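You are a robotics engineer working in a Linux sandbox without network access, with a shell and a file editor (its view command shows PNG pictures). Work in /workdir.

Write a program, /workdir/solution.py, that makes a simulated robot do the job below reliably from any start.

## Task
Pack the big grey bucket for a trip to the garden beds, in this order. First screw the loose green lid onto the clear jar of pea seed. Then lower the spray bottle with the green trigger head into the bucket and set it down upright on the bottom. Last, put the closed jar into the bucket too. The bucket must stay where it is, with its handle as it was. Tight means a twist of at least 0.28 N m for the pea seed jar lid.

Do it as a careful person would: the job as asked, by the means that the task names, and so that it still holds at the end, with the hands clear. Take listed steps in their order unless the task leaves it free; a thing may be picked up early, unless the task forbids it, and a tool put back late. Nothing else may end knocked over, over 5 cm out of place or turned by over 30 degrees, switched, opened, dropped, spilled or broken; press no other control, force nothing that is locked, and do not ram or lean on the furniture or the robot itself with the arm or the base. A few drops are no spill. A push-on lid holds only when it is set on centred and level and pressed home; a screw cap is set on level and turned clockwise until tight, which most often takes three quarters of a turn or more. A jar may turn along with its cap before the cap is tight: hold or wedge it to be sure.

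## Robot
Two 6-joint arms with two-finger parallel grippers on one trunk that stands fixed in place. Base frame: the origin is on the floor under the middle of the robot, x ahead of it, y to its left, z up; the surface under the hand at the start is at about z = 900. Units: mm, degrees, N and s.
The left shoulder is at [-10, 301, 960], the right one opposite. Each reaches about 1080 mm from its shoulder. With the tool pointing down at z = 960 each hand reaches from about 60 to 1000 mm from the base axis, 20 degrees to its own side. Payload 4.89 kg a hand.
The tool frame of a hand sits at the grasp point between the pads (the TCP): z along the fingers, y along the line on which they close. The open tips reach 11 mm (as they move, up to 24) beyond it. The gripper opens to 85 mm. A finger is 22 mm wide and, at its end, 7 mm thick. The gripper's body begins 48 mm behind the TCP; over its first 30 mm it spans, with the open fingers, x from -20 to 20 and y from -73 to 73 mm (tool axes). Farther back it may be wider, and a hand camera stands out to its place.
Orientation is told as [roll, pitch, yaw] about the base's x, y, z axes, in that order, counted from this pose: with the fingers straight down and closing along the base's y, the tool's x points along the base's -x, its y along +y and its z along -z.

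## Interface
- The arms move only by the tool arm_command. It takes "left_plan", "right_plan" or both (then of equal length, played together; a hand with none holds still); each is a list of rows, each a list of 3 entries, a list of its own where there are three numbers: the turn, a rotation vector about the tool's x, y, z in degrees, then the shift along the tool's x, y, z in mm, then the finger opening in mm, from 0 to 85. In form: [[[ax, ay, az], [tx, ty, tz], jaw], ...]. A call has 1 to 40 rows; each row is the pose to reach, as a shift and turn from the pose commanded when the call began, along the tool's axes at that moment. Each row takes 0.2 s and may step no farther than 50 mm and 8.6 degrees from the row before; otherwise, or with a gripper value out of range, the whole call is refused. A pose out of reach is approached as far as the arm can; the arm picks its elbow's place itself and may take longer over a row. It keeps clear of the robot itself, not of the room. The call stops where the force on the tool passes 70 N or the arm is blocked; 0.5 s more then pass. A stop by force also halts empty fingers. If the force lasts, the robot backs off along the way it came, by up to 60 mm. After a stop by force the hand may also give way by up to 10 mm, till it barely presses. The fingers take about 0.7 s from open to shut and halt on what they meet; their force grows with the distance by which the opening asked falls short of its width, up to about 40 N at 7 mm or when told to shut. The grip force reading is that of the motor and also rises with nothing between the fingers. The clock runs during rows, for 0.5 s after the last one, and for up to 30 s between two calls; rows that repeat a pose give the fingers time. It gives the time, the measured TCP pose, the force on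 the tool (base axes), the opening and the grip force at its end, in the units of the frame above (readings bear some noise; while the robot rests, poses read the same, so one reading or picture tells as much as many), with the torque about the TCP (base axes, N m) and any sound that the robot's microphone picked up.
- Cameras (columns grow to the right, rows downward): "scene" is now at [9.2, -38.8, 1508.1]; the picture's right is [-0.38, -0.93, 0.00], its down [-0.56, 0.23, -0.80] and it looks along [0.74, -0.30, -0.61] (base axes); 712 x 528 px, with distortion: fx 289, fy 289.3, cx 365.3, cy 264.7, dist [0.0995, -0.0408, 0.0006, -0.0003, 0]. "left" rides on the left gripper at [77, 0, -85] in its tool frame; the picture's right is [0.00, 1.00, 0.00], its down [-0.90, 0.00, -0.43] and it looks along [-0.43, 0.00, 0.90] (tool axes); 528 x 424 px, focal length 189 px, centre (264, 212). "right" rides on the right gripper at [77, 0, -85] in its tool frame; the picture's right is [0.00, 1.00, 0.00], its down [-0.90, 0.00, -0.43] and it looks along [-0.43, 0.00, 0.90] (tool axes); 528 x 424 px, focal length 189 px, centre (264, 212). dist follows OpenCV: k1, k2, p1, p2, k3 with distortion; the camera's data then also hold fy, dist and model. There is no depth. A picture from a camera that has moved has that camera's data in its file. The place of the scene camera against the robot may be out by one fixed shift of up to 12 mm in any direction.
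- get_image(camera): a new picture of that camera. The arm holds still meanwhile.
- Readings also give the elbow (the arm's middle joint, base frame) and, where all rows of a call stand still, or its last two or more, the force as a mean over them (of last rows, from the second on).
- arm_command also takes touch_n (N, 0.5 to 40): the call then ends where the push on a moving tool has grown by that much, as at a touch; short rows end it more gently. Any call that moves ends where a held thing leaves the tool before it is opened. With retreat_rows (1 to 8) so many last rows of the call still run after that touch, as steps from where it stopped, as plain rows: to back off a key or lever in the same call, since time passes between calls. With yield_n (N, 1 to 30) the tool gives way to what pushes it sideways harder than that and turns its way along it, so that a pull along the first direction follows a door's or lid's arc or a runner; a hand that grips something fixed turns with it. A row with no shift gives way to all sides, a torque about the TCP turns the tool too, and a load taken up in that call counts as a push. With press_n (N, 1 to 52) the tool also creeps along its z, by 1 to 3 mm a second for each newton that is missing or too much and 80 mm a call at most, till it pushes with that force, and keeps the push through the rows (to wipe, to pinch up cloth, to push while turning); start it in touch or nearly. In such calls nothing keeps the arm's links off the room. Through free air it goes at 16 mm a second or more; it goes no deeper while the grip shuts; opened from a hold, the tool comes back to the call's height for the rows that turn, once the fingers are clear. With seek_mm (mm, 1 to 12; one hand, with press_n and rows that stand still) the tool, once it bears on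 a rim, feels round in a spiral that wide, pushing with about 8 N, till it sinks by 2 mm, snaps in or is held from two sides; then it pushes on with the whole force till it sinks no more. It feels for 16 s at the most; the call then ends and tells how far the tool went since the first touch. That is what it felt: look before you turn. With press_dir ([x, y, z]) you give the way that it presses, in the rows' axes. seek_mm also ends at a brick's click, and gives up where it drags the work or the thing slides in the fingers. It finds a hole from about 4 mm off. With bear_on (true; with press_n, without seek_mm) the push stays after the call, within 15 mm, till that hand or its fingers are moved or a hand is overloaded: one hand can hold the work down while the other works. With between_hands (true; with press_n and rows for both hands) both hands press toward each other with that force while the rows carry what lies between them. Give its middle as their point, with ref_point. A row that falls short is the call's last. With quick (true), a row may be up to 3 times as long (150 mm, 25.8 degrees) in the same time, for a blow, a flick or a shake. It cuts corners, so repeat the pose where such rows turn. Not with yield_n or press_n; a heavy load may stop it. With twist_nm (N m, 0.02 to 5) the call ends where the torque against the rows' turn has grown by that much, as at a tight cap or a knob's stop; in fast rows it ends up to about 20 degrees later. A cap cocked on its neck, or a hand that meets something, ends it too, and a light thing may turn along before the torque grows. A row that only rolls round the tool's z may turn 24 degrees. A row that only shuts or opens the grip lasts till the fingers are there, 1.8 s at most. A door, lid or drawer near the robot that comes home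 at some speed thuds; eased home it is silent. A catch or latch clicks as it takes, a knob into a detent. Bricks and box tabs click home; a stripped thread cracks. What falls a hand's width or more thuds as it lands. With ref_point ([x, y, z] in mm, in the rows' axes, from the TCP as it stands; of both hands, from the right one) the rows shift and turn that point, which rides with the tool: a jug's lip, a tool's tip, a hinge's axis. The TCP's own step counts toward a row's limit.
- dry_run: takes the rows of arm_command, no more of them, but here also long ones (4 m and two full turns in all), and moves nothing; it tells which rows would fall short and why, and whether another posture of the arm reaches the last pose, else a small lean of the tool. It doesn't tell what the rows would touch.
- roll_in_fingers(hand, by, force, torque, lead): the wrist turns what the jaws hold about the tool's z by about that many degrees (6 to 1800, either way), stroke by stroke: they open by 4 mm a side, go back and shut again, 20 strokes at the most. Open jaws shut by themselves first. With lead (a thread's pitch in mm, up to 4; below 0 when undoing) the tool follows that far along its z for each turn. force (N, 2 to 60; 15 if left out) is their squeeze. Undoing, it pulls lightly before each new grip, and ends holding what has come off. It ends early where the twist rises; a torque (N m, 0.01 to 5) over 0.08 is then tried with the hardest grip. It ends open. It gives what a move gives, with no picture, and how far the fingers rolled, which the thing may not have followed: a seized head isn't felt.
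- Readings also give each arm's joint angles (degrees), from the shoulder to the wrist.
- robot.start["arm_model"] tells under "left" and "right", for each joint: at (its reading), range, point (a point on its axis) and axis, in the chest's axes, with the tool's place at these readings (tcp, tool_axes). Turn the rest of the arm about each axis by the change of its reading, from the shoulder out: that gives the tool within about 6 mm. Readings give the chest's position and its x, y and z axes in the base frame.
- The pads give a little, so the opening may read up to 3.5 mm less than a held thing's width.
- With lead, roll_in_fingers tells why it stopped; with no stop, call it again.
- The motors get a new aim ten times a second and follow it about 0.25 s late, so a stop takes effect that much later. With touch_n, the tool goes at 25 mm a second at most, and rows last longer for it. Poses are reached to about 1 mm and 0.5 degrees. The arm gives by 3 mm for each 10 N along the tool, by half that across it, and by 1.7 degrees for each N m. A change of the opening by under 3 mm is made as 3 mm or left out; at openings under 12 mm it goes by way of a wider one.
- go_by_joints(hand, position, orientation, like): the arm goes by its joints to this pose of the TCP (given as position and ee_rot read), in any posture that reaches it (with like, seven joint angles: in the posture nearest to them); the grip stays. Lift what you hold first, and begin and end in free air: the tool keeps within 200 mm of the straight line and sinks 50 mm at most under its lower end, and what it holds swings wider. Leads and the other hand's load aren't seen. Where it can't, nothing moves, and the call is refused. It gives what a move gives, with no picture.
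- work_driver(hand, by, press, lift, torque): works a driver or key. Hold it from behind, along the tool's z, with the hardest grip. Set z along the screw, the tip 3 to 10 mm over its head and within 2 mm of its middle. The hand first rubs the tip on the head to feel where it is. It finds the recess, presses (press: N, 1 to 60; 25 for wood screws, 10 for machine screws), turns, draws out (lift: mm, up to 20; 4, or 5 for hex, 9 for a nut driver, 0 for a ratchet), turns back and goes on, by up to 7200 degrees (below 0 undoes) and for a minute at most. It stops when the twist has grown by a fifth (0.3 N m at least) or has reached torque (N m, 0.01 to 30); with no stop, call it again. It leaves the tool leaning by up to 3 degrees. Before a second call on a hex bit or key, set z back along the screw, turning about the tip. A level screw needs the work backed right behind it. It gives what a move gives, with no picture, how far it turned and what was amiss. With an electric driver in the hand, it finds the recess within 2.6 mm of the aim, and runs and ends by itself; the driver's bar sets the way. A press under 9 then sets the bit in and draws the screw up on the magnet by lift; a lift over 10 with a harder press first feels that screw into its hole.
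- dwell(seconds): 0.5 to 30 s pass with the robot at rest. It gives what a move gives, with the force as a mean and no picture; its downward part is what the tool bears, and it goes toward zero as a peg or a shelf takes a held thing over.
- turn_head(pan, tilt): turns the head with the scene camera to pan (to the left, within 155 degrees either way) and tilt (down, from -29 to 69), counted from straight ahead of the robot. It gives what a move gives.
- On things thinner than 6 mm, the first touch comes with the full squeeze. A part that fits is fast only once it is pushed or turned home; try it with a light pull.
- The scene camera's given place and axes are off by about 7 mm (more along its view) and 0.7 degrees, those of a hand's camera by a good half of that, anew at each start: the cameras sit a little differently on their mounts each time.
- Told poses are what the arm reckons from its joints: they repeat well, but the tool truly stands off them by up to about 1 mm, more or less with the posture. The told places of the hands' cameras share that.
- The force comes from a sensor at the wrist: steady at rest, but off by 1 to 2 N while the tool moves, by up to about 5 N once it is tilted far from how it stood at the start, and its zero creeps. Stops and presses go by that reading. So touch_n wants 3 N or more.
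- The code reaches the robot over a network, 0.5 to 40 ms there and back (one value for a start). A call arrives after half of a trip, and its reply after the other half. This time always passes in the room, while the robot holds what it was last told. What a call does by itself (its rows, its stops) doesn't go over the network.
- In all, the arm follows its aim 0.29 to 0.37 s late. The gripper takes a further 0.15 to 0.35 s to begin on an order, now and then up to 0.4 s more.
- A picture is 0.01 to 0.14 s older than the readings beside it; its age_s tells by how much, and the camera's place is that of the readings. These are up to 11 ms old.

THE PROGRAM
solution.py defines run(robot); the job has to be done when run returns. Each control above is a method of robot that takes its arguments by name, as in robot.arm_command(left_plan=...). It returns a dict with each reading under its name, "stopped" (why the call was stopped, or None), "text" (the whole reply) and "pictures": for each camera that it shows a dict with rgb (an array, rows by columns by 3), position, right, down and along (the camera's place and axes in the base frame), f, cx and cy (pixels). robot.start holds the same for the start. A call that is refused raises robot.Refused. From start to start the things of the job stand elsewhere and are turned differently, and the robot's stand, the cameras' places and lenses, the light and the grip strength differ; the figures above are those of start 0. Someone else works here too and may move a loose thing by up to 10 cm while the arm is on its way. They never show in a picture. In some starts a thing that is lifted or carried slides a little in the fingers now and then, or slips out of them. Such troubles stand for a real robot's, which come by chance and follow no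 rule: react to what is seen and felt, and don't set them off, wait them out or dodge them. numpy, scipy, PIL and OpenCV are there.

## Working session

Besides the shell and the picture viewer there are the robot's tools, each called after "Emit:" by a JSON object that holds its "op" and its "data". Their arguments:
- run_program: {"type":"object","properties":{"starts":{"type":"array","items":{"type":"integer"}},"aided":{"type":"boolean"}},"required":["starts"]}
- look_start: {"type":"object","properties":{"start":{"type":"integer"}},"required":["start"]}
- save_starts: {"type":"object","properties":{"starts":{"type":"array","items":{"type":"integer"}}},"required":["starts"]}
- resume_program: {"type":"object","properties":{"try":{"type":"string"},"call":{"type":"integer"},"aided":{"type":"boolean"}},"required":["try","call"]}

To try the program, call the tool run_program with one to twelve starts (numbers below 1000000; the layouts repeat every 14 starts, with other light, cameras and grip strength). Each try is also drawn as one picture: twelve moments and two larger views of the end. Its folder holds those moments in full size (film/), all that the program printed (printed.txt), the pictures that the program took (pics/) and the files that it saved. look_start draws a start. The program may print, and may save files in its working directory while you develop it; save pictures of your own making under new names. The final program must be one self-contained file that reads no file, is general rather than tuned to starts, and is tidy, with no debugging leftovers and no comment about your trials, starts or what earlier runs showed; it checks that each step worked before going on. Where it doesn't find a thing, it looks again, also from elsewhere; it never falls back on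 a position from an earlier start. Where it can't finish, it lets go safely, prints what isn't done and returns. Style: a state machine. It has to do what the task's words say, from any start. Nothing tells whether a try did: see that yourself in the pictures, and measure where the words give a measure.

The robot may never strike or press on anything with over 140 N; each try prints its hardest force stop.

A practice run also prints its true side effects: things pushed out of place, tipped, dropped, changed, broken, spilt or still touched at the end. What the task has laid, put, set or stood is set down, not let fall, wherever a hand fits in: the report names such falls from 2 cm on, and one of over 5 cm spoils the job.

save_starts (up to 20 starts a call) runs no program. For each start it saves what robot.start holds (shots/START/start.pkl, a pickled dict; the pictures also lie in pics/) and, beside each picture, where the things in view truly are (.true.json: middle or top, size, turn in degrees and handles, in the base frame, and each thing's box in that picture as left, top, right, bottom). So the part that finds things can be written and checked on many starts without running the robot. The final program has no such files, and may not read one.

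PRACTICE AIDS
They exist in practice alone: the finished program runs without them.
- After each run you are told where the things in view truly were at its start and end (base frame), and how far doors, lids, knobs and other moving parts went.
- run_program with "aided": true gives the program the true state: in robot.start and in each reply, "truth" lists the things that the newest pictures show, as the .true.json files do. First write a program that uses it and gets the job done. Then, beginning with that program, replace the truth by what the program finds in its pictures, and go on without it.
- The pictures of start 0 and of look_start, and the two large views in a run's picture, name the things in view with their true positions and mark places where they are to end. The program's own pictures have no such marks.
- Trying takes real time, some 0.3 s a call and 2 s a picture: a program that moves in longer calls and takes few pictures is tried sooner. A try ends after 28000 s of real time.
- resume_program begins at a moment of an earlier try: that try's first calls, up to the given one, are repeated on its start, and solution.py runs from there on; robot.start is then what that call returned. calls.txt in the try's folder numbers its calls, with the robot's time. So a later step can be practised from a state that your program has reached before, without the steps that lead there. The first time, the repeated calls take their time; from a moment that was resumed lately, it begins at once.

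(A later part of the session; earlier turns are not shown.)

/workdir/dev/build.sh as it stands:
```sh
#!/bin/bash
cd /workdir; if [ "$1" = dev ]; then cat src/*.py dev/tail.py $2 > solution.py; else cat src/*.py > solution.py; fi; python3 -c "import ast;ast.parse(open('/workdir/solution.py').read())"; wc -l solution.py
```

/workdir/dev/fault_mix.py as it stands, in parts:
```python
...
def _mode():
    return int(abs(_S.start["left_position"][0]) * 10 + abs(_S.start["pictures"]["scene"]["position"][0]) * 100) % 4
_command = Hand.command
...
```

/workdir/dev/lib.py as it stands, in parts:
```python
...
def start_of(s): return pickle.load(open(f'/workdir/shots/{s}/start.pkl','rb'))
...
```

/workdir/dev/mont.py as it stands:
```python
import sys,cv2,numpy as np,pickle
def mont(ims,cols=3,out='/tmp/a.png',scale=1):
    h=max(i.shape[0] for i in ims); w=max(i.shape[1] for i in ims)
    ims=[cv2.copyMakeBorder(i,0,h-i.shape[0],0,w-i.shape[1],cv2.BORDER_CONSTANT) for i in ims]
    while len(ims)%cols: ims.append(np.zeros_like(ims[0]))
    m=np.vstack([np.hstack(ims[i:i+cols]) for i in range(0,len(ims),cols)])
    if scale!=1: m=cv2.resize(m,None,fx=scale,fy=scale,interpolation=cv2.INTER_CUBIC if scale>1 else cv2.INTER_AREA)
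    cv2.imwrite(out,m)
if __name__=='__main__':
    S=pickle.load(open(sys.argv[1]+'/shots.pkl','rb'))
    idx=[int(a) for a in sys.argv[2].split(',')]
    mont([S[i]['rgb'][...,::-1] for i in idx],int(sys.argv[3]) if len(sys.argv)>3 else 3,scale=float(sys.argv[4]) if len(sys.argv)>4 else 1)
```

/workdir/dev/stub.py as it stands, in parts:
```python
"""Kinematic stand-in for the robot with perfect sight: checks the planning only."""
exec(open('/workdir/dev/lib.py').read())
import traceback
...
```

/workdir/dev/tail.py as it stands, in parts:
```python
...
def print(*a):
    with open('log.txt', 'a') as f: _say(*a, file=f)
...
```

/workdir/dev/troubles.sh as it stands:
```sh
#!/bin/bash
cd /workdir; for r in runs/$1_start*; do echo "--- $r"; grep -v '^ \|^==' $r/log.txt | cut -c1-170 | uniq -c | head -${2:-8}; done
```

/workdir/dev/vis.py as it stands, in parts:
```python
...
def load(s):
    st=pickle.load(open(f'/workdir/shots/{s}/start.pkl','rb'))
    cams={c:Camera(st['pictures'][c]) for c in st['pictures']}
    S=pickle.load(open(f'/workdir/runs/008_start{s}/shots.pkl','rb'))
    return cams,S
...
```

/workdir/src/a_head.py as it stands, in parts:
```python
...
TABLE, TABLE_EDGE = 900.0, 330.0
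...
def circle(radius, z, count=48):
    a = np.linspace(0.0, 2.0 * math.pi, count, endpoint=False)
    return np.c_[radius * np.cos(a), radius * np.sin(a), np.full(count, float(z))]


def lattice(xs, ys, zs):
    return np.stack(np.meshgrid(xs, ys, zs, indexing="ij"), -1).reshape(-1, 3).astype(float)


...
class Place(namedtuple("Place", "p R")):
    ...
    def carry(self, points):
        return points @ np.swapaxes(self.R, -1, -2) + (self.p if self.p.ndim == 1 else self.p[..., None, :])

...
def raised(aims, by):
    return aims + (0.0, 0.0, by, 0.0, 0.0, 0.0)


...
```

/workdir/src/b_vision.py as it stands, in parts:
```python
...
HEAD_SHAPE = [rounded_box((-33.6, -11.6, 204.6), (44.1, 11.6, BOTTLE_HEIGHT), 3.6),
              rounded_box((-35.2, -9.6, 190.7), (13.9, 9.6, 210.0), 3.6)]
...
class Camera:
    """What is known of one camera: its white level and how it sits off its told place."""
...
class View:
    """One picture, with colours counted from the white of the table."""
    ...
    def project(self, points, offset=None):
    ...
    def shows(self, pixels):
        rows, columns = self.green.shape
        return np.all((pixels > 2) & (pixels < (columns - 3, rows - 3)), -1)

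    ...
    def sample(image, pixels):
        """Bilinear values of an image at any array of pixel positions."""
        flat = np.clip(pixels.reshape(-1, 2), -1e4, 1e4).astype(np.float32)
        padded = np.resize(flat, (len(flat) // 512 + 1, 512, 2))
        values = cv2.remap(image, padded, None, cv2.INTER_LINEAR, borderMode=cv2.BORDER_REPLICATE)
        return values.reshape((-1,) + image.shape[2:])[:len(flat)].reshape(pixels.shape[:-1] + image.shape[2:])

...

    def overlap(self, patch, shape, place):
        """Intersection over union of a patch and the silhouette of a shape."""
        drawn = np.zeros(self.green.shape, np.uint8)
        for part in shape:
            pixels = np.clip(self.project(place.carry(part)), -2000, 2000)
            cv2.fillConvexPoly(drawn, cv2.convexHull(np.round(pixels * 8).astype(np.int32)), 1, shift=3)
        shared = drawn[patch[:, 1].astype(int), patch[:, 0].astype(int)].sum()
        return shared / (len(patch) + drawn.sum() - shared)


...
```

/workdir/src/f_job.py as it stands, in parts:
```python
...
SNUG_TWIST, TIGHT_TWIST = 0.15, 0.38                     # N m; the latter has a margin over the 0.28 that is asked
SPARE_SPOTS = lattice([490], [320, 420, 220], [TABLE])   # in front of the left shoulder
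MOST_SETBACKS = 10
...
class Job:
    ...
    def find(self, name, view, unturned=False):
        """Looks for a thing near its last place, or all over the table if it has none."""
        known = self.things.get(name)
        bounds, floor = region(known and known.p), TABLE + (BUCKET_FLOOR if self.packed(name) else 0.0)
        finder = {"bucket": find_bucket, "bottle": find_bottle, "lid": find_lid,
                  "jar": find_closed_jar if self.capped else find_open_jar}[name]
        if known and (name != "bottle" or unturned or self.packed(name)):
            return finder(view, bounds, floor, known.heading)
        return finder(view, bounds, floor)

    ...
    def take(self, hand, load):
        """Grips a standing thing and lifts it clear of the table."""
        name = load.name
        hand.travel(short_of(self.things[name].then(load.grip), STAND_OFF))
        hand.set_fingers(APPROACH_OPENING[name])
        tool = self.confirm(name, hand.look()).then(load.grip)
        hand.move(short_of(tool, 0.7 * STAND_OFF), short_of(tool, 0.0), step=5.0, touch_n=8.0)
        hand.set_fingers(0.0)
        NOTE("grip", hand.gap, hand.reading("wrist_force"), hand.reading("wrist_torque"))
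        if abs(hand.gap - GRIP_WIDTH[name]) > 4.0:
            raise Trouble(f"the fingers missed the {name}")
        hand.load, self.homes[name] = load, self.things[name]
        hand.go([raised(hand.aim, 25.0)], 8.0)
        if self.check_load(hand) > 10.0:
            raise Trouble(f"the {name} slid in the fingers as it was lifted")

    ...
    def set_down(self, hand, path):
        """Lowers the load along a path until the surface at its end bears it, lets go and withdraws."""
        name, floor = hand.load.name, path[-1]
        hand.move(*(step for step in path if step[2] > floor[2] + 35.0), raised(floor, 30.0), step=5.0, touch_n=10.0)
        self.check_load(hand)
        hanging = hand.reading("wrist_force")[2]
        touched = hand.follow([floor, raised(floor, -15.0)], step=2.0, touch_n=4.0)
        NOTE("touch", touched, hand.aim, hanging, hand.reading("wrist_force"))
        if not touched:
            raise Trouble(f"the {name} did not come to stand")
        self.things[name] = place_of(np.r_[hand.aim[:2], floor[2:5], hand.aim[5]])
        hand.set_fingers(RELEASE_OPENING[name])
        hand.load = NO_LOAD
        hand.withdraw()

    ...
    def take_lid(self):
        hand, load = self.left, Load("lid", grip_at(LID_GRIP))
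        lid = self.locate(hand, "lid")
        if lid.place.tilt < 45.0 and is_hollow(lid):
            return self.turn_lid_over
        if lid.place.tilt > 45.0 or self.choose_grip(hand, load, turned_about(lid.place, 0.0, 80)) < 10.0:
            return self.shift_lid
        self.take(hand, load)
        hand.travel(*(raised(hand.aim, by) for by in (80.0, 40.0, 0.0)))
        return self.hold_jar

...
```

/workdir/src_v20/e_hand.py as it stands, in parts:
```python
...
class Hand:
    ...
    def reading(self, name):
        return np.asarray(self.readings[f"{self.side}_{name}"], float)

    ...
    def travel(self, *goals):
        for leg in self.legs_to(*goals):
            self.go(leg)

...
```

Emit:
{"op": "run_program", "data": {"starts": [81,82,83,84,85,86,87,88,90,91,92,93], "aided": true}}

```text
start 81: the program ran to its end; ended at 290 s after 137 calls; force stops 0; side effects: none; picture: runs/023_start81/film.png
truly, at the start (base frame, mm): pea seed jar middle [434.0, -73.0, 951.0], turned 4.0 degrees; plant mister middle [771.0, -430.0, 1012.0], turned -101.0 degrees; bucket middle [679.0, -87.0, 1032.0], turned 63.0 degrees
truly, at the end (base frame, mm): pea seed jar middle [434.0, -73.0, 951.0], turned 4.0 degrees; plant mister middle [771.0, -430.0, 1012.0], turned -101.0 degrees; bucket middle [679.0, -87.0, 1032.0], turned 63.0 degrees; plant mister trigger middle [777.0, -399.0, 1078.0], turned to -0.0 degrees (shut 0.0, open 20.0); bucket handle middle [797.0, -147.0, 1138.0], turned to 93.0 degrees (shut 93.0, open -93.0); watering wand middle [813.0, -789.0, 958.0], turned -90.0 degrees
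truly, parts that move: bucket handle turns from 93 (shut) to -93 (open) degrees: 93 at the start, 93 to 93 on the way, 93 at the end; plant mister trigger turns from 0 (shut) to 20 (open) degrees: -0 at the start, -0 to -0 on the way, -0 at the end

start 82: the program ran to its end; ended at 321 s after 140 calls; force stops 0; side effects: none; picture: runs/023_start82/film.png
truly, at the start (base frame, mm): pea seed jar middle [551.0, -90.0, 951.0], turned -134.0 degrees; plant mister middle [621.0, -497.0, 1012.0], turned -1.0 degrees; bucket middle [808.0, -42.0, 1032.0], turned 21.0 degrees
truly, at the end (base frame, mm): pea seed jar middle [551.0, -90.0, 951.0], turned -134.0 degrees; plant mister middle [621.0, -497.0, 1012.0], turned -1.0 degrees; bucket middle [808.0, -42.0, 1032.0], turned 21.0 degrees; plant mister trigger middle [589.0, -496.0, 1078.0], turned to -0.0 degrees (shut 0.0, open 20.0); bucket handle middle [857.0, -166.0, 1138.0], turned to 93.0 degrees (shut 93.0, open -93.0)
truly, parts that move: plant mister trigger turns from 0 (shut) to 20 (open) degrees: -0 at the start, -0 to -0 on the way, -0 at the end; bucket handle turns from 93 (shut) to -93 (open) degrees: 93 at the start, 93 to 93 on the way, 93 at the end

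start 83: the program ran to its end; ended at 296 s after 133 calls; force stops 0; side effects: none; picture: runs/023_start83/film.png
truly, at the start (base frame, mm): pea seed jar middle [484.0, 15.0, 951.0], turned 112.0 degrees; plant mister middle [604.0, -396.0, 1012.0], turned -129.0 degrees; bucket middle [778.0, 45.0, 1032.0], turned 173.0 degrees; plant mister trigger middle [624.0, -372.0, 1078.0], turned to -0.0 degrees (shut 0.0, open 20.0)
truly, at the end (base frame, mm): pea seed jar middle [486.0, 12.0, 951.0], turned 109.0 degrees; plant mister middle [604.0, -396.0, 1012.0], turned -129.0 degrees; bucket middle [778.0, 45.0, 1032.0], turned 173.0 degrees; plant mister trigger middle [624.0, -372.0, 1078.0], turned to -0.0 degrees (shut 0.0, open 20.0); watering wand middle [813.0, -739.0, 958.0], turned -90.0 degrees
truly, parts that move: plant mister trigger turns from 0 (shut) to 20 (open) degrees: -0 at the start, -0 to -0 on the way, -0 at the end; bucket handle turns from 93 (shut) to -93 (open) degrees: 93 at the start, 93 to 93 on the way, 93 at the end

start 84: the program ran to its end; ended at 207 s after 94 calls; force stops 0; side effects: none; picture: runs/023_start84/film.png
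truly, at the start (base frame, mm): pea seed jar middle [421.0, -9.0, 951.0], turned -154.0 degrees; plant mister middle [838.0, -470.0, 1012.0], turned -44.0 degrees; bucket middle [801.0, -117.0, 1032.0], turned -8.0 degrees
truly, at the end (base frame, mm): pea seed jar middle [421.0, -9.0, 951.0], turned -155.0 degrees; plant mister middle [838.0, -470.0, 1012.0], turned -44.0 degrees; bucket middle [801.0, -117.0, 1032.0], turned -8.0 degrees; plant mister trigger middle [815.0, -449.0, 1078.0], turned to -0.0 degrees (shut 0.0, open 20.0); bucket handle middle [782.0, -249.0, 1138.0], turned to 93.0 degrees (shut 93.0, open -93.0); watering wand middle [863.0, -839.0, 958.0], turned -90.0 degrees
truly, parts that move: bucket handle turns from 93 (shut) to -93 (open) degrees: 93 at the start, 93 to 93 on the way, 93 at the end; plant mister trigger turns from 0 (shut) to 20 (open) degrees: -0 at the start, -0 to -0 on the way, -0 at the end

start 85: the program ran to its end; ended at 273 s after 127 calls; force stops 0; side effects: none; picture: runs/023_start85/film.png
truly, at the start (base frame, mm): pea seed jar middle [413.0, -43.0, 951.0], turned -114.0 degrees; plant mister middle [567.0, -329.0, 1012.0], turned 77.0 degrees; bucket middle [834.0, 75.0, 1032.0], turned -1.0 degrees; plant mister trigger middle [560.0, -360.0, 1078.0], turned to -0.0 degrees (shut 0.0, open 20.0)
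truly, at the end (base frame, mm): pea seed jar middle [413.0, -44.0, 951.0], turned -115.0 degrees; plant mister middle [567.0, -329.0, 1012.0], turned 77.0 degrees; bucket middle [834.0, 75.0, 1032.0], turned -1.0 degrees; plant mister trigger middle [560.0, -360.0, 1078.0], turned to -0.0 degrees (shut 0.0, open 20.0); pea seed jar lid middle [413.0, -44.0, 999.0], turned -143.0 degrees; bucket handle middle [833.0, -58.0, 1138.0], turned to 93.0 degrees (shut 93.0, open -93.0)
truly, parts that move: plant mister trigger turns from 0 (shut) to 20 (open) degrees: -0 at the start, -0 to -0 on the way, -0 at the end; bucket handle turns from 93 (shut) to -93 (open) degrees: 93 at the start, 93 to 93 on the way, 93 at the end

start 86: the program ran to its end; ended at 335 s after 169 calls; force stops 0; side effects: none; picture: runs/023_start86/film.png
truly, at the start (base frame, mm): pea seed jar middle [637.0, 13.0, 951.0], turned -99.0 degrees; plant mister middle [617.0, -273.0, 1012.0], turned 100.0 degrees; bucket middle [850.0, -191.0, 1032.0], turned -90.0 degrees; plant mister trigger middle [622.0, -304.0, 1078.0], turned to -0.0 degrees (shut 0.0, open 20.0); bucket handle middle [717.0, -191.0, 1138.0], turned to 93.0 degrees (shut 93.0, open -93.0)
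truly, at the end (base frame, mm): pea seed jar middle [637.0, 12.0, 951.0], turned -101.0 degrees; plant mister middle [617.0, -273.0, 1012.0], turned 100.0 degrees; bucket middle [850.0, -191.0, 1032.0], turned -90.0 degrees; plant mister trigger middle [622.0, -304.0, 1078.0], turned to -0.0 degrees (shut 0.0, open 20.0); bucket handle middle [717.0, -191.0, 1138.0], turned to 93.0 degrees (shut 93.0, open -93.0); pea seed jar lid middle [637.0, 12.0, 999.0], turned 158.0 degrees
truly, parts that move: plant mister trigger turns from 0 (shut) to 20 (open) degrees: -0 at the start, -0 to -0 on the way, -0 at the end; bucket handle turns from 93 (shut) to -93 (open) degrees: 93 at the start, 93 to 93 on the way, 93 at the end

start 87: the program ran to its end; ended at 467 s after 258 calls; force stops 0; side effects: pea jar/cap on the floor; picture: runs/023_start87/film.png
truly, at the start (base frame, mm): pea seed jar middle [530.0, -154.0, 951.0], turned -130.0 degrees; plant mister middle [683.0, -319.0, 1012.0], turned -76.0 degrees; bucket middle [768.0, -79.0, 1032.0], turned 14.0 degrees
truly, at the end (base frame, mm): pea seed jar middle [531.0, -155.0, 951.0], turned -131.0 degrees; plant mister middle [683.0, -319.0, 1012.0], turned -76.0 degrees; bucket middle [768.0, -79.0, 1032.0], turned 14.0 degrees; plant mister trigger middle [676.0, -289.0, 1078.0], turned to -0.0 degrees (shut 0.0, open 20.0)
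truly, parts that move: plant mister trigger turns from 0 (shut) to 20 (open) degrees: -0 at the start, -0 to -0 on the way, -0 at the end; bucket handle turns from 93 (shut) to -93 (open) degrees: 93 at the start, 93 to 93 on the way, 93 at the end

start 88: the program ran to its end; ended at 319 s after 149 calls; force stops 0; side effects: none; picture: runs/023_start88/film.png
truly, at the start (base frame, mm): pea seed jar middle [400.0, -33.0, 951.0], turned -38.0 degrees; plant mister middle [760.0, -568.0, 1012.0], turned -74.0 degrees; bucket middle [779.0, -114.0, 1032.0], turned 166.0 degrees
truly, at the end (base frame, mm): pea seed jar middle [400.0, -32.0, 951.0], turned -39.0 degrees; plant mister middle [760.0, -568.0, 1012.0], turned -74.0 degrees; bucket middle [779.0, -114.0, 1032.0], turned 166.0 degrees; plant mister trigger middle [752.0, -538.0, 1078.0], turned to -0.0 degrees (shut 0.0, open 20.0); watering wand middle [863.0, -789.0, 958.0], turned -90.0 degrees
truly, parts that move: plant mister trigger turns from 0 (shut) to 20 (open) degrees: -0 at the start, -0 to -0 on the way, -0 at the end; bucket handle turns from 93 (shut) to -93 (open) degrees: 93 at the start, 93 to 93 on the way, 93 at the end

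start 90: the program ran to its end; ended at 285 s after 128 calls; force stops 0; side effects: none; picture: runs/023_start90/film.png
truly, at the start (base frame, mm): pea seed jar middle [488.0, 49.0, 951.0], turned 6.0 degrees; plant mister middle [502.0, -278.0, 1012.0], turned 50.0 degrees; bucket middle [763.0, 18.0, 1032.0], turned 38.0 degrees; plant mister trigger middle [482.0, -302.0, 1078.0], turned to -0.0 degrees (shut 0.0, open 20.0)
truly, at the end (base frame, mm): pea seed jar middle [485.0, 51.0, 951.0], turned 8.0 degrees; plant mister middle [502.0, -278.0, 1012.0], turned 50.0 degrees; bucket middle [763.0, 18.0, 1032.0], turned 38.0 degrees; plant mister trigger middle [482.0, -302.0, 1078.0], turned to -0.0 degrees (shut 0.0, open 20.0); pea seed jar lid middle [485.0, 51.0, 999.0], turned 172.0 degrees; bucket handle middle [845.0, -86.0, 1138.0], turned to 93.0 degrees (shut 93.0, open -93.0)
truly, parts that move: plant mister trigger turns from 0 (shut) to 20 (open) degrees: -0 at the start, -0 to -0 on the way, -0 at the end; bucket handle turns from 93 (shut) to -93 (open) degrees: 93 at the start, 93 to 93 on the way, 93 at the end

start 91: the program ran to its end; ended at 338 s after 157 calls; force stops 0; side effects: none; picture: runs/023_start91/film.png
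truly, at the start (base frame, mm): pea seed jar middle [540.0, -66.0, 951.0], turned 50.0 degrees; plant mister middle [737.0, -463.0, 1012.0], turned -23.0 degrees; bucket middle [782.0, -72.0, 1032.0], turned -94.0 degrees; bucket handle middle [650.0, -62.0, 1138.0], turned to 93.0 degrees (shut 93.0, open -93.0)
truly, at the end (base frame, mm): pea seed jar middle [540.0, -66.0, 951.0], turned 49.0 degrees; plant mister middle [737.0, -463.0, 1012.0], turned -23.0 degrees; bucket middle [782.0, -72.0, 1032.0], turned -94.0 degrees; plant mister trigger middle [708.0, -451.0, 1078.0], turned to -0.0 degrees (shut 0.0, open 20.0); watering wand middle [913.0, -739.0, 958.0], turned -90.0 degrees; bucket handle middle [650.0, -62.0, 1138.0], turned to 93.0 degrees (shut 93.0, open -93.0)
truly, parts that move: bucket handle turns from 93 (shut) to -93 (open) degrees: 93 at the start, 93 to 93 on the way, 93 at the end; plant mister trigger turns from 0 (shut) to 20 (open) degrees: -0 at the start, -0 to -0 on the way, -0 at the end

start 92: the program ran to its end; ended at 237 s after 110 calls; force stops 0; side effects: none; picture: runs/023_start92/film.png
truly, at the start (base frame, mm): pea seed jar middle [388.0, -61.0, 951.0], turned 116.0 degrees; plant mister middle [659.0, -403.0, 1012.0], turned -132.0 degrees; bucket middle [841.0, -50.0, 1032.0], turned -90.0 degrees; bucket handle middle [708.0, -50.0, 1138.0], turned to 93.0 degrees (shut 93.0, open -93.0)
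truly, at the end (base frame, mm): pea seed jar middle [388.0, -62.0, 951.0], turned 115.0 degrees; plant mister middle [659.0, -403.0, 1012.0], turned -132.0 degrees; bucket middle [841.0, -50.0, 1032.0], turned -90.0 degrees; plant mister trigger middle [680.0, -379.0, 1078.0], turned to -0.0 degrees (shut 0.0, open 20.0); bucket handle middle [708.0, -50.0, 1138.0], turned to 93.0 degrees (shut 93.0, open -93.0)
truly, parts that move: bucket handle turns from 93 (shut) to -93 (open) degrees: 93 at the start, 93 to 93 on the way, 93 at the end; plant mister trigger turns from 0 (shut) to 20 (open) degrees: -0 at the start, -0 to -0 on the way, -0 at the end

start 93: the program ran to its end; ended at 302 s after 139 calls; force stops 0; side effects: none; picture: runs/023_start93/film.png
truly, at the start (base frame, mm): pea seed jar middle [522.0, -118.0, 951.0], turned 119.0 degrees; plant mister middle [866.0, -533.0, 1012.0], turned 122.0 degrees; bucket middle [774.0, -88.0, 1032.0], turned 91.0 degrees
truly, at the end (base frame, mm): pea seed jar middle [519.0, -120.0, 951.0], turned 120.0 degrees; plant mister middle [866.0, -533.0, 1012.0], turned 122.0 degrees; bucket middle [774.0, -88.0, 1032.0], turned 91.0 degrees; plant mister trigger middle [883.0, -560.0, 1078.0], turned to -0.0 degrees (shut 0.0, open 20.0); watering wand middle [813.0, -789.0, 958.0], turned -90.0 degrees; wand valve middle [1097.0, -756.0, 954.0], turned to -0.0 degrees (shut 0.0, open 90.0)
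truly, parts that move: plant mister trigger turns from 0 (shut) to 20 (open) degrees: -0 at the start, -0 to -0 on the way, -0 at the end; wand valve turns from 0 (shut) to 90 (open) degrees: -0 at the start, -0 to -0 on the way, -0 at the end; bucket handle turns from 93 (shut) to -93 (open) degrees: 93 at the start, 93 to 93 on the way, 93 at the end
```

```bash
cd /workdir && dev/troubles.sh 023 14; for r in runs/023_start*; do echo "$r: $(grep '^==' $r/log.txt | awk '{print $2}' | tr '\n' ' ') $(grep ' twist' $r/log.txt | tail -1)"; done
```

```text
--- runs/023_start81
      1 take_lid: the left arm was stopped: stopped in row 6 (left hand): the held thing left the tool; the commanded pose is now the measured one
      1 screw_lid: INJECTED mid screw
--- runs/023_start82
      1 INJECTED drop over neck
      1 seat_lid: the lid did not go over the jar's neck
      1 survey: not found: jar, lid
--- runs/023_start83
      1 INJECTED drop over neck
      1 seat_lid: the lid did not go over the jar's neck
      1 survey: not found: jar, lid
--- runs/023_start84
      1 INJECTED cramped
--- runs/023_start85
      1 INJECTED on edge
--- runs/023_start86
      1 INJECTED on edge
      1 take_lid: the left arm was stopped: stopped in row 19 (left hand): the held thing left the tool; the commanded pose is now the measured one
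      1 seat_lid: the left arm was stopped: stopped in row 5 (left hand): the held thing left the tool; the commanded pose is now the measured one
      1 take_lid: the left arm was stopped: stopped in row 5 (left hand): the held thing left the tool; the commanded pose is now the measured one
--- runs/023_start87
      1 seat_lid: the left arm was stopped: stopped in row 12 (left hand): the held thing left the tool; the commanded pose is now the measured one
      1 turn_lid_over: the left arm was stopped: stopped in row 6 (left hand): the held thing left the tool; the commanded pose is now the measured one
      1 seat_lid: the left arm was stopped: stopped in row 4 (left hand): the held thing left the tool; the commanded pose is now the measured one
      8 take_lid: the left arm has no clear way to go
      1 Not done: screwing the lid on, packing the bottle, packing the jar, the last check
--- runs/023_start88
      1 INJECTED on edge
      1 turn_lid_over: the left arm was stopped: stopped in row 6 (left hand): the held thing left the tool; the commanded pose is now the measured one
--- runs/023_start90
      1 INJECTED on edge
--- runs/023_start91
      1 seat_lid: the left arm was stopped: stopped in row 22 (left hand): the held thing left the tool; the commanded pose is now the measured one
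      1 screw_lid: INJECTED mid screw
--- runs/023_start92
      1 screw_lid: INJECTED mid screw
--- runs/023_start93
      1 INJECTED drop over neck
      1 seat_lid: the lid did not go over the jar's neck
      1 survey: not found: jar, lid
runs/023_start81: survey measure take_lid recover survey measure take_lid hold_jar seat_lid screw_lid recover survey measure hold_jar reach_lid screw_lid leave_jar measure pack_bottle     twist 169.70 0.41 991.50 True -0.33
runs/023_start82: survey measure take_lid hold_jar seat_lid recover survey recover survey measure hold_jar reach_lid screw_lid leave_jar measure pack_bottle     twist 245.40 0.43 990.40 True -0.01
runs/023_start83: survey measure take_lid hold_jar seat_lid recover survey recover survey measure hold_jar reach_lid screw_lid leave_jar measure pack_bottle     twist 235.80 0.44 990.90 True -0.70
runs/023_start84: survey measure take_lid shift_lid take_lid hold_jar seat_lid screw_lid leave_jar measure pack_bottle     twist 262.70 0.44 992.90 True -0.76
runs/023_start85: survey measure take_lid recover survey measure take_lid shift_lid take_lid hold_jar seat_lid screw_lid leave_jar measure pack_bottle     twist 263.10 0.46 991.49 True 0.08
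runs/023_start86: survey measure take_lid recover survey measure take_lid hold_jar seat_lid recover survey measure take_lid recover survey measure take_lid hold_jar seat_lid screw_lid leave_jar measure pack_bottle     twist 262.60 0.44 991.24 True -0.13
runs/023_start87: survey measure take_lid hold_jar seat_lid recover survey measure take_lid turn_lid_over recover survey measure take_lid turn_lid_over take_lid hold_jar seat_lid recover survey measure take_lid recover survey measure take_lid recover survey measure take_lid recover survey measure take_lid recover survey measure take_lid recover survey measure take_lid recover survey measure take_lid recover survey measure take_lid give_up  
runs/023_start88: survey measure take_lid recover survey measure take_lid turn_lid_over recover survey measure take_lid turn_lid_over take_lid hold_jar seat_lid screw_lid leave_jar measure pack_bottle     twist 258.90 0.39 991.75 True -0.27
runs/023_start90: survey measure take_lid recover survey measure take_lid turn_lid_over take_lid hold_jar seat_lid screw_lid leave_jar measure pack_bottle     twist 260.90 0.42 991.84 True -0.35
runs/023_start91: survey measure take_lid hold_jar seat_lid recover survey measure take_lid hold_jar seat_lid screw_lid recover survey measure hold_jar reach_lid screw_lid leave_jar measure pack_bottle     twist 170.20 0.41 992.00 True -0.46
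runs/023_start92: survey measure take_lid hold_jar seat_lid screw_lid recover survey measure hold_jar reach_lid screw_lid leave_jar measure pack_bottle     twist 171.00 0.42 992.50 True -0.74
runs/023_start93: survey measure take_lid hold_jar seat_lid recover survey recover survey measure hold_jar reach_lid screw_lid leave_jar measure pack_bottle     twist 260.80 0.40 990.00 True -0.20
```

```bash
cd /workdir && cut -c1-210 runs/023_start87/log.txt | sed -n 14,100p
```

```text
   [8] jar [ 532.  -151.2    0. ] sup 1.00 err [2.  2.8 0. ]
   [9] jar [ 531.2 -155.8    0. ] sup 1.00 err [ 1.2 -1.8  0. ]
   [10] jar [ 527.2 -154.7    0. ] sup 0.98 err [-2.8 -0.7  0. ]
== take_lid #34 t=77.0
   [11] lid [600.2 180.8   0. ] sup 0.89 err [0.2 0.8 0. ]
   [12] lid [600.  180.8   0. ] sup 0.88 err [0.  0.8 0. ]
   grip 57.60 [-0.4 -0.1 -0.2] [ 0. -0.  0.]
   [13] in hand lid gap 57.6 F 30.1 [-0.3  0.7 -1.2] believed [600.6 181.1 925.2   0.1  -0.1   0.2] seen [599.9 182.3 925.1   0.1   0.6   0.2] sup 0.90 true [600. 181. 925. -90.   0.]
== hold_jar #46 t=100.2
   hold 30 35.00
   [14] jar [ 529.8 -154.7    0. ] sup 0.99 err [-0.2 -0.7  0. ]
== seat_lid #52 t=114.3
   [15] in hand lid gap 57.6 F 30.0 [-0.2  0.5 -0.1] believed [ 599.8  182.4 1004.7    0.1    0.6    0.2] seen [ 600.1  182.4 1004.5    0.1    0.3    0.2] sup 0.88 true [ 600.  181. 1005.  -90.    0.]
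   #55 arm_command ['heard: thud', 'stopped in row 12 (left hand): the held thing left the tool; the commanded pose is now the measured ']
seat_lid: the left arm was stopped: stopped in row 12 (left hand): the held thing left the tool; the commanded pose is now the measured one
== recover #55 t=119.4
== survey #66 t=144.7
   [16] bottle [ 691.  -330.   103.3] sup 0.82 err [ 5.6 -1.3 -0.7]
   [16] jar [ 535.7 -151.     0. ] sup 0.81 err [4.7 4.  0. ]
   [16] lid [374.4 132.1   0. ] sup 1.00 err [4.4 7.1 0. ]
== measure #68 t=145.8
   [17] jar [ 530.6 -153.8    0. ] sup 1.00 err [-0.4  1.2  0. ]
   [18] bucket [765.6 -80.9   0. ] sup 0.80 err [-2.4 -1.9  0. ]
   [19] bottle [ 685.9 -328.   104.9] sup 0.95 err [0.5 0.7 0.9]
== take_lid #77 t=161.0
   [20] lid [370.4 126.    0. ] sup 0.93 err [0.4 1.  0. ]
== turn_lid_over #79 t=164.3
   [21] lid [370.7 124.5 -80. ] sup 0.90 err [ 0.7 -0.5  0. ]
   grip 57.60 [ 2.1  1.7 -1.8] [-0.4  0.2 -0.3]
   [22] in hand lid gap 57.6 F 30.0 [ 1.3  1.2 -2.9] believed [370.9 124.5 925.8  -0.3  -0.2 -79.8] seen [371.4 125.3 925.3   1.3   0.1 -79.8] sup 0.91 true [ 371.  125.  925. -122.  180.]
   #88 arm_command ['stopped in row 6 (left hand): the held thing left the tool; the commanded pose is now the measured o']
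turn_lid_over: the left arm was stopped: stopped in row 6 (left hand): the held thing left the tool; the commanded pose is now the measured one
== recover #88 t=181.3
== survey #93 t=194.9
   [23] bottle [ 690.8 -329.9  103.7] sup 0.84 err [ 5.4 -1.2 -0.3]
   [23] jar [ 535.6 -151.2    0. ] sup 0.84 err [4.6 3.8 0. ]
   [23] lid [473.5  50.3   0. ] sup 1.00 err [5.5 6.3 0. ]
== measure #95 t=195.9
   [24] jar [ 530.7 -153.9    0. ] sup 0.99 err [-0.3  1.1  0. ]
   [25] bucket [765.5 -81.3   0. ] sup 0.79 err [-2.5 -2.3  0. ]
   [26] bottle [ 686.1 -327.9  104.9] sup 0.94 err [0.7 0.8 0.9]
== take_lid #104 t=211.1
   [27] lid [468.3  44.5   0. ] sup 0.89 err [0.3 0.5 0. ]
== turn_lid_over #106 t=214.8
   [28] lid [469.5  44.6 -20. ] sup 0.99 err [1.5 0.6 0. ]
   grip 57.20 [ 0.9  0.  -2. ] [-0.1 -0.1  0. ]
   [29] in hand lid gap 57.2 F 29.8 [ 1.8  0.5 -1.9] believed [469.1  45.4 924.7  -0.1  -0.2 -19.9] seen [470.2  46.2 924.8   0.3   1.1 -19.9] sup 0.89 true [ 469.   46.  925. -128.  180.]
   [30] in hand lid gap 57.2 F 29.5 [ 2.8  2.3 -3. ] believed [ 489.9  320.8  991.3 -123.8   -0.4   90.2] seen [ 491.1  321.9  993.1 -124.2   -0.4   90.2] sup 0.88 true [491. 328. 954.  10.  57.]
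   [31] in hand lid gap 57.2 F 29.3 [ 3.2  1.7 -2.2] believed [ 490.6  319.7  961.7 -124.2   -0.4   90.2] seen [ 490.4  319.3  961.2 -123.9   -0.4   90.2] sup 0.86 true [491. 326. 922.  10.  57.]
   #121 arm_command ['stopped in row 12 (left hand): the force on the tool changed by as much as was asked; the commanded ']
   touch stopped in row 12 (left hand): the force on the tool changed [ 490.   319.6  941.5 -123.8    0.4   89.8] -2.20 [ 3.1  1.9 -2.3]
== take_lid #123 t=254.2
   [32] lid [483.5 362.3  89.8] sup 0.95 err [0.5 1.3 0. ]
   [33] lid [482.5 362.5   0. ] sup 0.98 err [-0.5  1.5  0. ]
   grip 56.90 [-0.7  0.6  0.7] [-0.1 -0.1  0. ]
   [34] in hand lid gap 56.9 F 28.9 [ 0.1  0.5 -0.6] believed [482.7 362.4 924.4  -0.1  -0.2   0.1] seen [482.6 363.6 924.2  -0.1   0.3   0.1] sup 0.87 true [482. 363. 924.  25.   0.]
== hold_jar #135 t=277.6
   hold 30 35.00
   [35] jar [ 530.8 -155.2    0. ] sup 0.96 err [-0.2 -0.2  0. ]
== seat_lid #141 t=291.4
   [36] in hand lid gap 56.9 F 29.6 [-0.1  0.4 -0.2] believed [ 482.5  363.3 1004.5   -0.1    0.3    0.1] seen [ 482.4  363.4 1004.3   -0.1    1.4    0.1] sup 0.85 true [ 482.  363. 1004.   25.    0.]
   #144 arm_command ['heard: thud, thud', 'stopped in row 4 (left hand): the held thing left the tool; the commanded pose is now the measured o']
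seat_lid: the left arm was stopped: stopped in row 4 (left hand): the held thing left the tool; the commanded pose is now the measured one
== recover #144 t=294.8
   #145 arm_command ['heard: thud']
== survey #154 t=317.6
   [37] bottle [ 690.9 -329.8  102.9] sup 0.82 err [ 5.5 -1.1 -1.1]
   [37] jar [ 535.2 -151.7    0. ] sup 0.86 err [4.2 3.3 0. ]
   [37] lid [ 995.8 -492.3  -25.1] sup 0.68 err [ 576.8 -863.3    0. ]
== measure #156 t=318.6
   [38] jar [ 530.5 -154.1    0. ] sup 1.00 err [-0.5  0.9  0. ]
   [39] bucket [765.9 -81.1   0. ] sup 0.80 err [-2.1 -2.1  0. ]
   [40] bottle [ 686.2 -328.   104.9] sup 0.94 err [0.8 0.7 0.9]
== take_lid #165 t=333.6
take_lid: the left arm has no clear way to go
== recover #165 t=333.6
== survey #167 t=336.1
   [41] bottle [ 690.9 -329.8  103.1] sup 0.82 err [ 5.5 -1.1 -0.9]
   [41] jar [ 535.3 -151.4    0. ] sup 0.84 err [4.3 3.6 0. ]
   [41] lid [ 995.6 -492.1  -23.8] sup 0.68 err [ 576.6 -863.1    0. ]
== measure #169 t=337.1
   [42] jar [ 530.6 -154.3    0. ] sup 1.00 err [-0.4  0.7  0. ]
   [43] bucket [765.6 -81.1   0. ] sup 0.79 err [-2.4 -2.1  0. ]
   [44] bottle [ 686.3 -327.8  104.9] sup 0.94 err [0.8 0.9 0.9]
== take_lid #178 t=352.4
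take_lid: the left arm has no clear way to go
== recover #178 t=352.4
```

View /workdir/runs/023_start87/film.png

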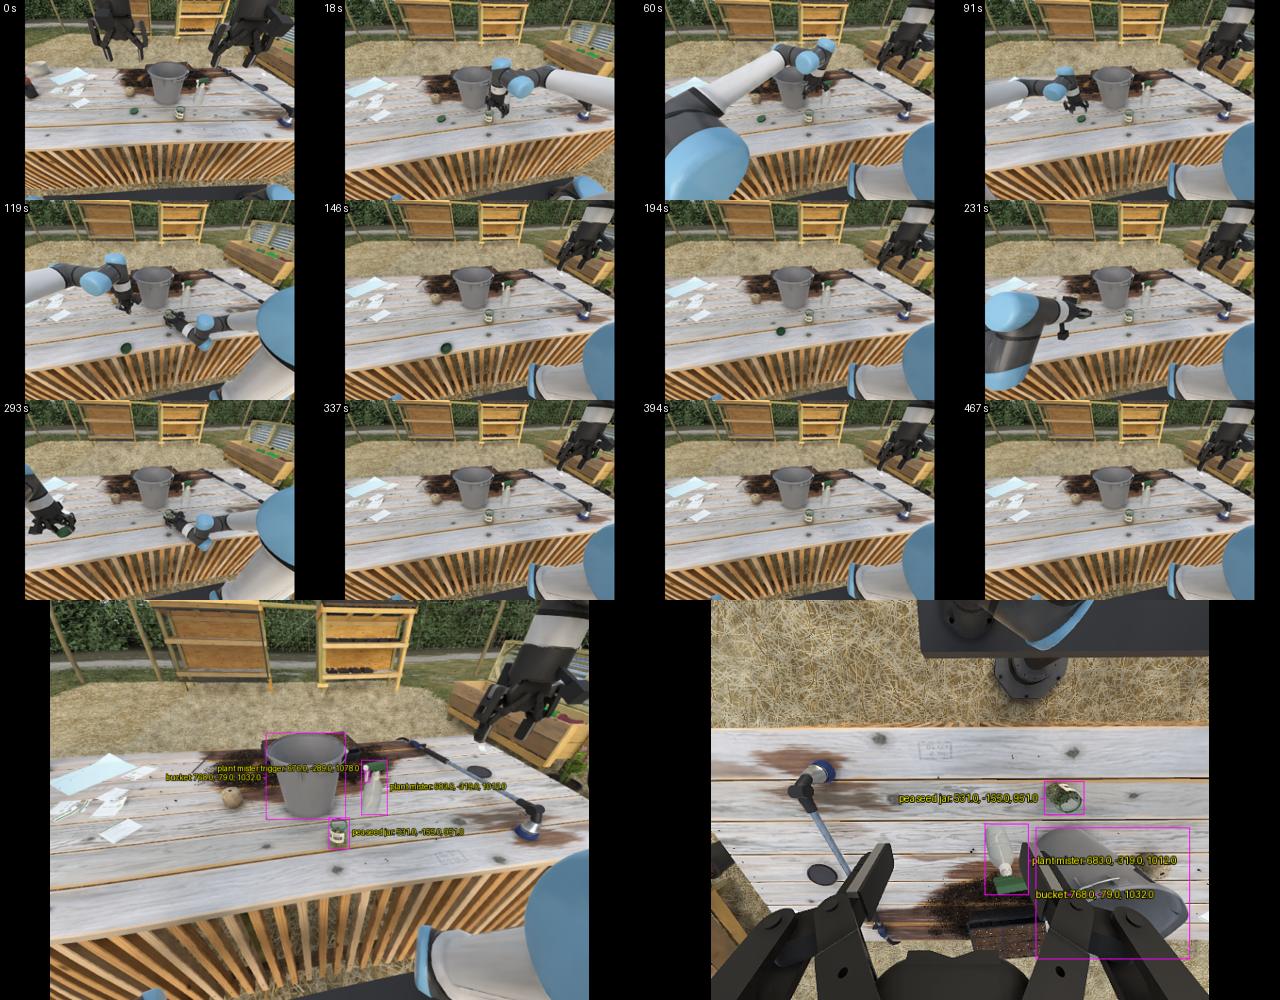

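```bash
cd /workdir && cp -r src src_v23 && python3 - <<'EOF'
import re
def sub(f,a,b):
    s=open(f).read(); assert s.count(a)==1,(f,a,s.count(a)); open(f,'w').write(s.replace(a,b))
f='src/b_vision.py'
sub(f,'''    def overlap(self, patch, shape, place):
        """Intersection over union of a patch and the silhouette of a shape."""
        drawn = np.zeros(self.green.shape, np.uint8)
        for part in shape:
            pixels = np.clip(self.project(place.carry(part)), -2000, 2000)
            cv2.fillConvexPoly(drawn, cv2.convexHull(np.round(pixels * 8).astype(np.int32)), 1, shift=3)
        shared = drawn[patch[:, 1].astype(int), patch[:, 0].astype(int)].sum()
        return shared / (len(patch) + drawn.sum() - shared)
''','''    def silhouette(self, shape, place):
        drawn = np.zeros(self.green.shape, np.uint8)
        for part in shape:
            pixels = np.clip(self.project(place.carry(part)), -2000, 2000)
            cv2.fillConvexPoly(drawn, cv2.convexHull(np.round(pixels * 8).astype(np.int32)), 1, shift=3)
        return drawn

    def overlap(self, patch, shape, place):
        """Intersection over union of a patch and the silhouette of a shape."""
        drawn = self.silhouette(shape, place)
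        shared = drawn[patch[:, 1].astype(int), patch[:, 0].astype(int)].sum()
        return shared / (len(patch) + drawn.sum() - shared)

    def without(self, shape, place):
        """This view with the green of a known thing taken out, so that it is not taken for another."""
        view = copy.copy(self)
        view.green = self.green * (1 - cv2.dilate(self.silhouette(shape, place), np.ones((7, 7), np.uint8)))
        return view
''')
f='src/f_job.py'
sub(f,'''        if known and (name != "bottle" or unturned''','''        if name in ("lid", "jar") and "bottle" in self.things and not known:
            view = view.without(HEAD_SHAPE, self.things["bottle"])
        if known and (name != "bottle" or unturned''')
sub(f,'''        hand.travel(*(raised(hand.aim, by) for by in (80.0, 40.0, 0.0)))
''','')
sub(f,"lattice([490], [320, 420, 220], [TABLE])   # in front of the left shoulder","lattice([590, 520], [300, 380, 220], [TABLE])   # in front of the left shoulder")
sub(f,'''        hanging = hand.reading("wrist_force")[2]
''','')
sub(f,'hand.aim, hanging, ','hand.aim, ')
EOF
cat dev/lib.py; grep -h "lid \[" runs/02[0-3]_start*/log.txt | awk '{for(i=1;i<=NF;i++) if($i=="sup") print $(i+1)}' | sort -n | head -20 | tr '\n' ' '
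```

```text
import sys,pickle,json,time,glob; sys.path.insert(0,'/workdir/dev')
from mont import mont
for _f in sorted(glob.glob('/workdir/src/*.py')): exec(compile(open(_f).read(),_f,'exec'))
np.set_printoptions(suppress=True,linewidth=200,precision=1)
def start_of(s): return pickle.load(open(f'/workdir/shots/{s}/start.pkl','rb'))
def layout(s):
    T={}
    for f in glob.glob(f'/workdir/shots/{s}/pics/*.true.json'):
        for t in json.load(open(f))['things']:
            if t.get('yaw') is not None: T[t['name']]=t
    b=T['plant mister']; h=b['yaw']+180; c=np.array(b['centre'][:2])-10*toward(h)[:2]
    return dict(jar=standing(*T['pea seed jar']['centre'][:2]),bucket=standing(*T['bucket']['centre'][:2]),bottle=standing(*c,TABLE,wrap(h)))
def viewof(p):
    c=Camera.__new__(Camera); c.offset=p['offset']; c.white=p['white']; return View(p,c)
def toolof(p):
    r=p['readings']; h=p['cam']
    return Place(np.array(r[h+'_position']),Rotation.from_euler('xyz',r[h+'_ee_rot'],degrees=True).as_matrix()@FINGERS_DOWN)
def shots(run): return pickle.load(open(f'/workdir/runs/{run}/shots.pkl','rb'))
def true_bottle(t):
    h=t['yaw']+180; c=np.array(t['centre'])-10*toward(h); return standing(c[0],c[1],t['foot_top_z'][0],h)
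def crop(v,shape,place,edges=None,size=260,half=None,gain=200):
    o=v.outline(shape,place); c=(o.pixels.min(0)+o.pixels.max(0))/2; half=half or max(20,np.ptp(o.pixels,axis=0).max()*0.75); k=size/(2*half)
    M=np.array([[k,0,size/2-k*c[0]],[0,k,size/2-k*c[1]]])
    im=cv2.warpAffine((np.clip(v.rgb[...,::-1]*gain,0,255)).astype(np.uint8),M,(size,size),flags=cv2.INTER_CUBIC)
    for q in o.pixels: cv2.circle(im,tuple(np.round(M@[*q,1]).astype(int)),0,(255,0,255),-1)
    if edges is not None:
        for q in edges.pixels: cv2.circle(im,tuple(np.round(M@[*q,1]).astype(int)),0,(0,255,255),-1)
    return im
0.68 0.68 0.68 0.68 0.68 0.68 0.69 0.71 0.72 0.74 0.78 0.78 0.80 0.81 0.81 0.82 0.83 0.83 0.83 0.84 
```

```bash
cd /workdir && ls shots | head -30; grep -l "twine" -r shots/*/pics/*.true.json | head -3; python3 - <<'EOF'
import json,glob
for s in range(14):
    seen={}
    for f in glob.glob(f'/workdir/shots/{s}/pics/*.true.json'):
        d=json.load(open(f)); d=d if isinstance(d,list) else d.get('things',d)
        for t in d:
            if isinstance(t,dict): seen[t['name']]=t.get('centre') or t.get('top')
    print(s,seen)
EOF
```

```text
0
1
10
11
12
13
14
15
16
17
18
19
2
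20
21
22
23
24
25
26
27
28
29
3
30
31
32
33
34
35
0 {'pea seed jar': [421.0, -9.0, 951.0], 'plant mister': [838.0, -470.0, 1012.0], 'bucket': [801.0, -117.0, 1032.0]}
1 {'pea seed jar': [413.0, -43.0, 951.0], 'plant mister': [567.0, -329.0, 1012.0], 'bucket': [834.0, 75.0, 1032.0], 'plant mister trigger': [560.0, -360.0, 1078.0]}
2 {'pea seed jar': [637.0, 13.0, 951.0], 'plant mister': [617.0, -273.0, 1012.0], 'bucket': [850.0, -191.0, 1032.0], 'plant mister trigger': [622.0, -304.0, 1078.0]}
3 {'pea seed jar': [530.0, -154.0, 951.0], 'plant mister': [683.0, -319.0, 1012.0], 'bucket': [768.0, -79.0, 1032.0], 'plant mister trigger': [676.0, -289.0, 1078.0]}
4 {'pea seed jar': [400.0, -33.0, 951.0], 'plant mister': [760.0, -568.0, 1012.0], 'bucket': [779.0, -114.0, 1032.0]}
5 {'pea seed jar': [557.0, 127.0, 951.0], 'plant mister': [517.0, -338.0, 1012.0], 'bucket': [774.0, 2.0, 1032.0], 'plant mister trigger': [528.0, -308.0, 1078.0]}
6 {'pea seed jar': [488.0, 49.0, 951.0], 'plant mister': [502.0, -278.0, 1012.0], 'bucket': [763.0, 18.0, 1032.0], 'plant mister trigger': [482.0, -302.0, 1078.0]}
7 {'pea seed jar': [540.0, -66.0, 951.0], 'plant mister': [737.0, -463.0, 1012.0], 'bucket': [782.0, -72.0, 1032.0], 'bucket handle': [650.0, -63.0, 1138.0]}
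8 {'pea seed jar': [388.0, -61.0, 951.0], 'plant mister': [659.0, -403.0, 1012.0], 'bucket': [841.0, -50.0, 1032.0], 'bucket handle': [708.0, -50.0, 1138.0]}
9 {'pea seed jar': [522.0, -118.0, 951.0], 'plant mister': [866.0, -534.0, 1012.0], 'bucket': [774.0, -88.0, 1032.0]}
10 {'pea seed jar': [452.0, -11.0, 951.0], 'plant mister': [514.0, -344.0, 1012.0], 'bucket': [739.0, 56.0, 1032.0], 'bucket handle': [607.0, 41.0, 1138.0], 'plant mister trigger': [540.0, -327.0, 1078.0]}
11 {'pea seed jar': [434.0, -73.0, 951.0], 'plant mister': [771.0, -430.0, 1012.0], 'bucket': [679.0, -87.0, 1032.0]}
12 {'pea seed jar': [551.0, -90.0, 951.0], 'plant mister': [621.0, -497.0, 1012.0], 'bucket': [808.0, -42.0, 1032.0]}
13 {'pea seed jar': [484.0, 15.0, 951.0], 'plant mister': [604.0, -396.0, 1012.0], 'bucket': [778.0, 45.0, 1032.0], 'plant mister trigger': [624.0, -372.0, 1078.0]}
```

```bash
cd /workdir && cat > /tmp/top.py <<'EOF'
exec(open('/workdir/dev/lib.py').read())
ims=[]
for s in range(14):
    st=start_of(s); p=st['pictures']['scene']; c=Camera(p); v=View(p,c)
    xs=np.arange(1150,300,-3.0); ys=np.arange(700,-100,-3.0)
    px=v.project(lattice(xs,ys,[TABLE+20])).reshape(len(xs),len(ys),2)
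    im=np.clip(v.sample(v.rgb,px)[...,::-1]*190,0,255).astype(np.uint8).copy()
    im[~v.shows(px)]=0
    for x,y in ((590,300),(590,380),(590,220),(750,300)):
        cv2.circle(im,(int((700-y)/3),int((1150-x)/3)),3,(0,0,255),-1)
    cv2.putText(im,str(s),(3,15),0,0.5,(0,255,255),1)
    ims.append(im)
ims+= [ims[0]*0]
cv2.imwrite('/tmp/top.png',np.vstack([np.hstack(ims[i:i+5]) for i in (0,5,10)]))
EOF
python3 /tmp/top.py
```

```text
(no output)
```

View /tmp/top.png

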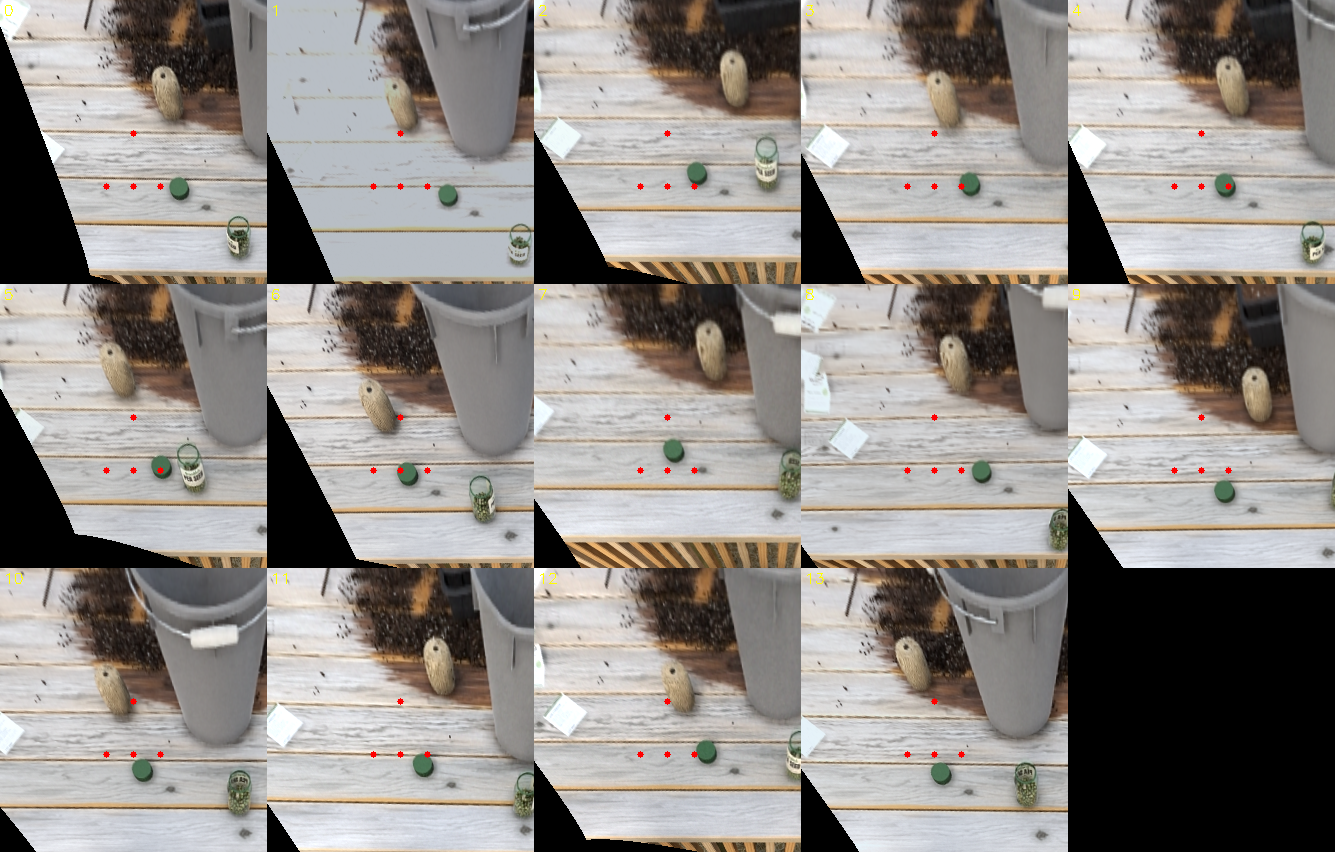

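```bash
cd /workdir && sed -i 's/lattice(\[590, 520\], \[300, 380, 220\], \[TABLE\])   # in front/lattice([570, 500], [300, 380, 220], [TABLE])   # in front/' src/f_job.py && grep -n SPARE_SPOTS src/f_job.py && dev/build.sh dev
```

```text
11:SPARE_SPOTS = lattice([570, 500], [300, 380, 220], [TABLE])   # in front of the left shoulder
222:        spots = [aim(p - lowest * UP, heading, tilt) for p in SPARE_SPOTS for heading in range(90, 271, 15)]
1467 solution.py
```

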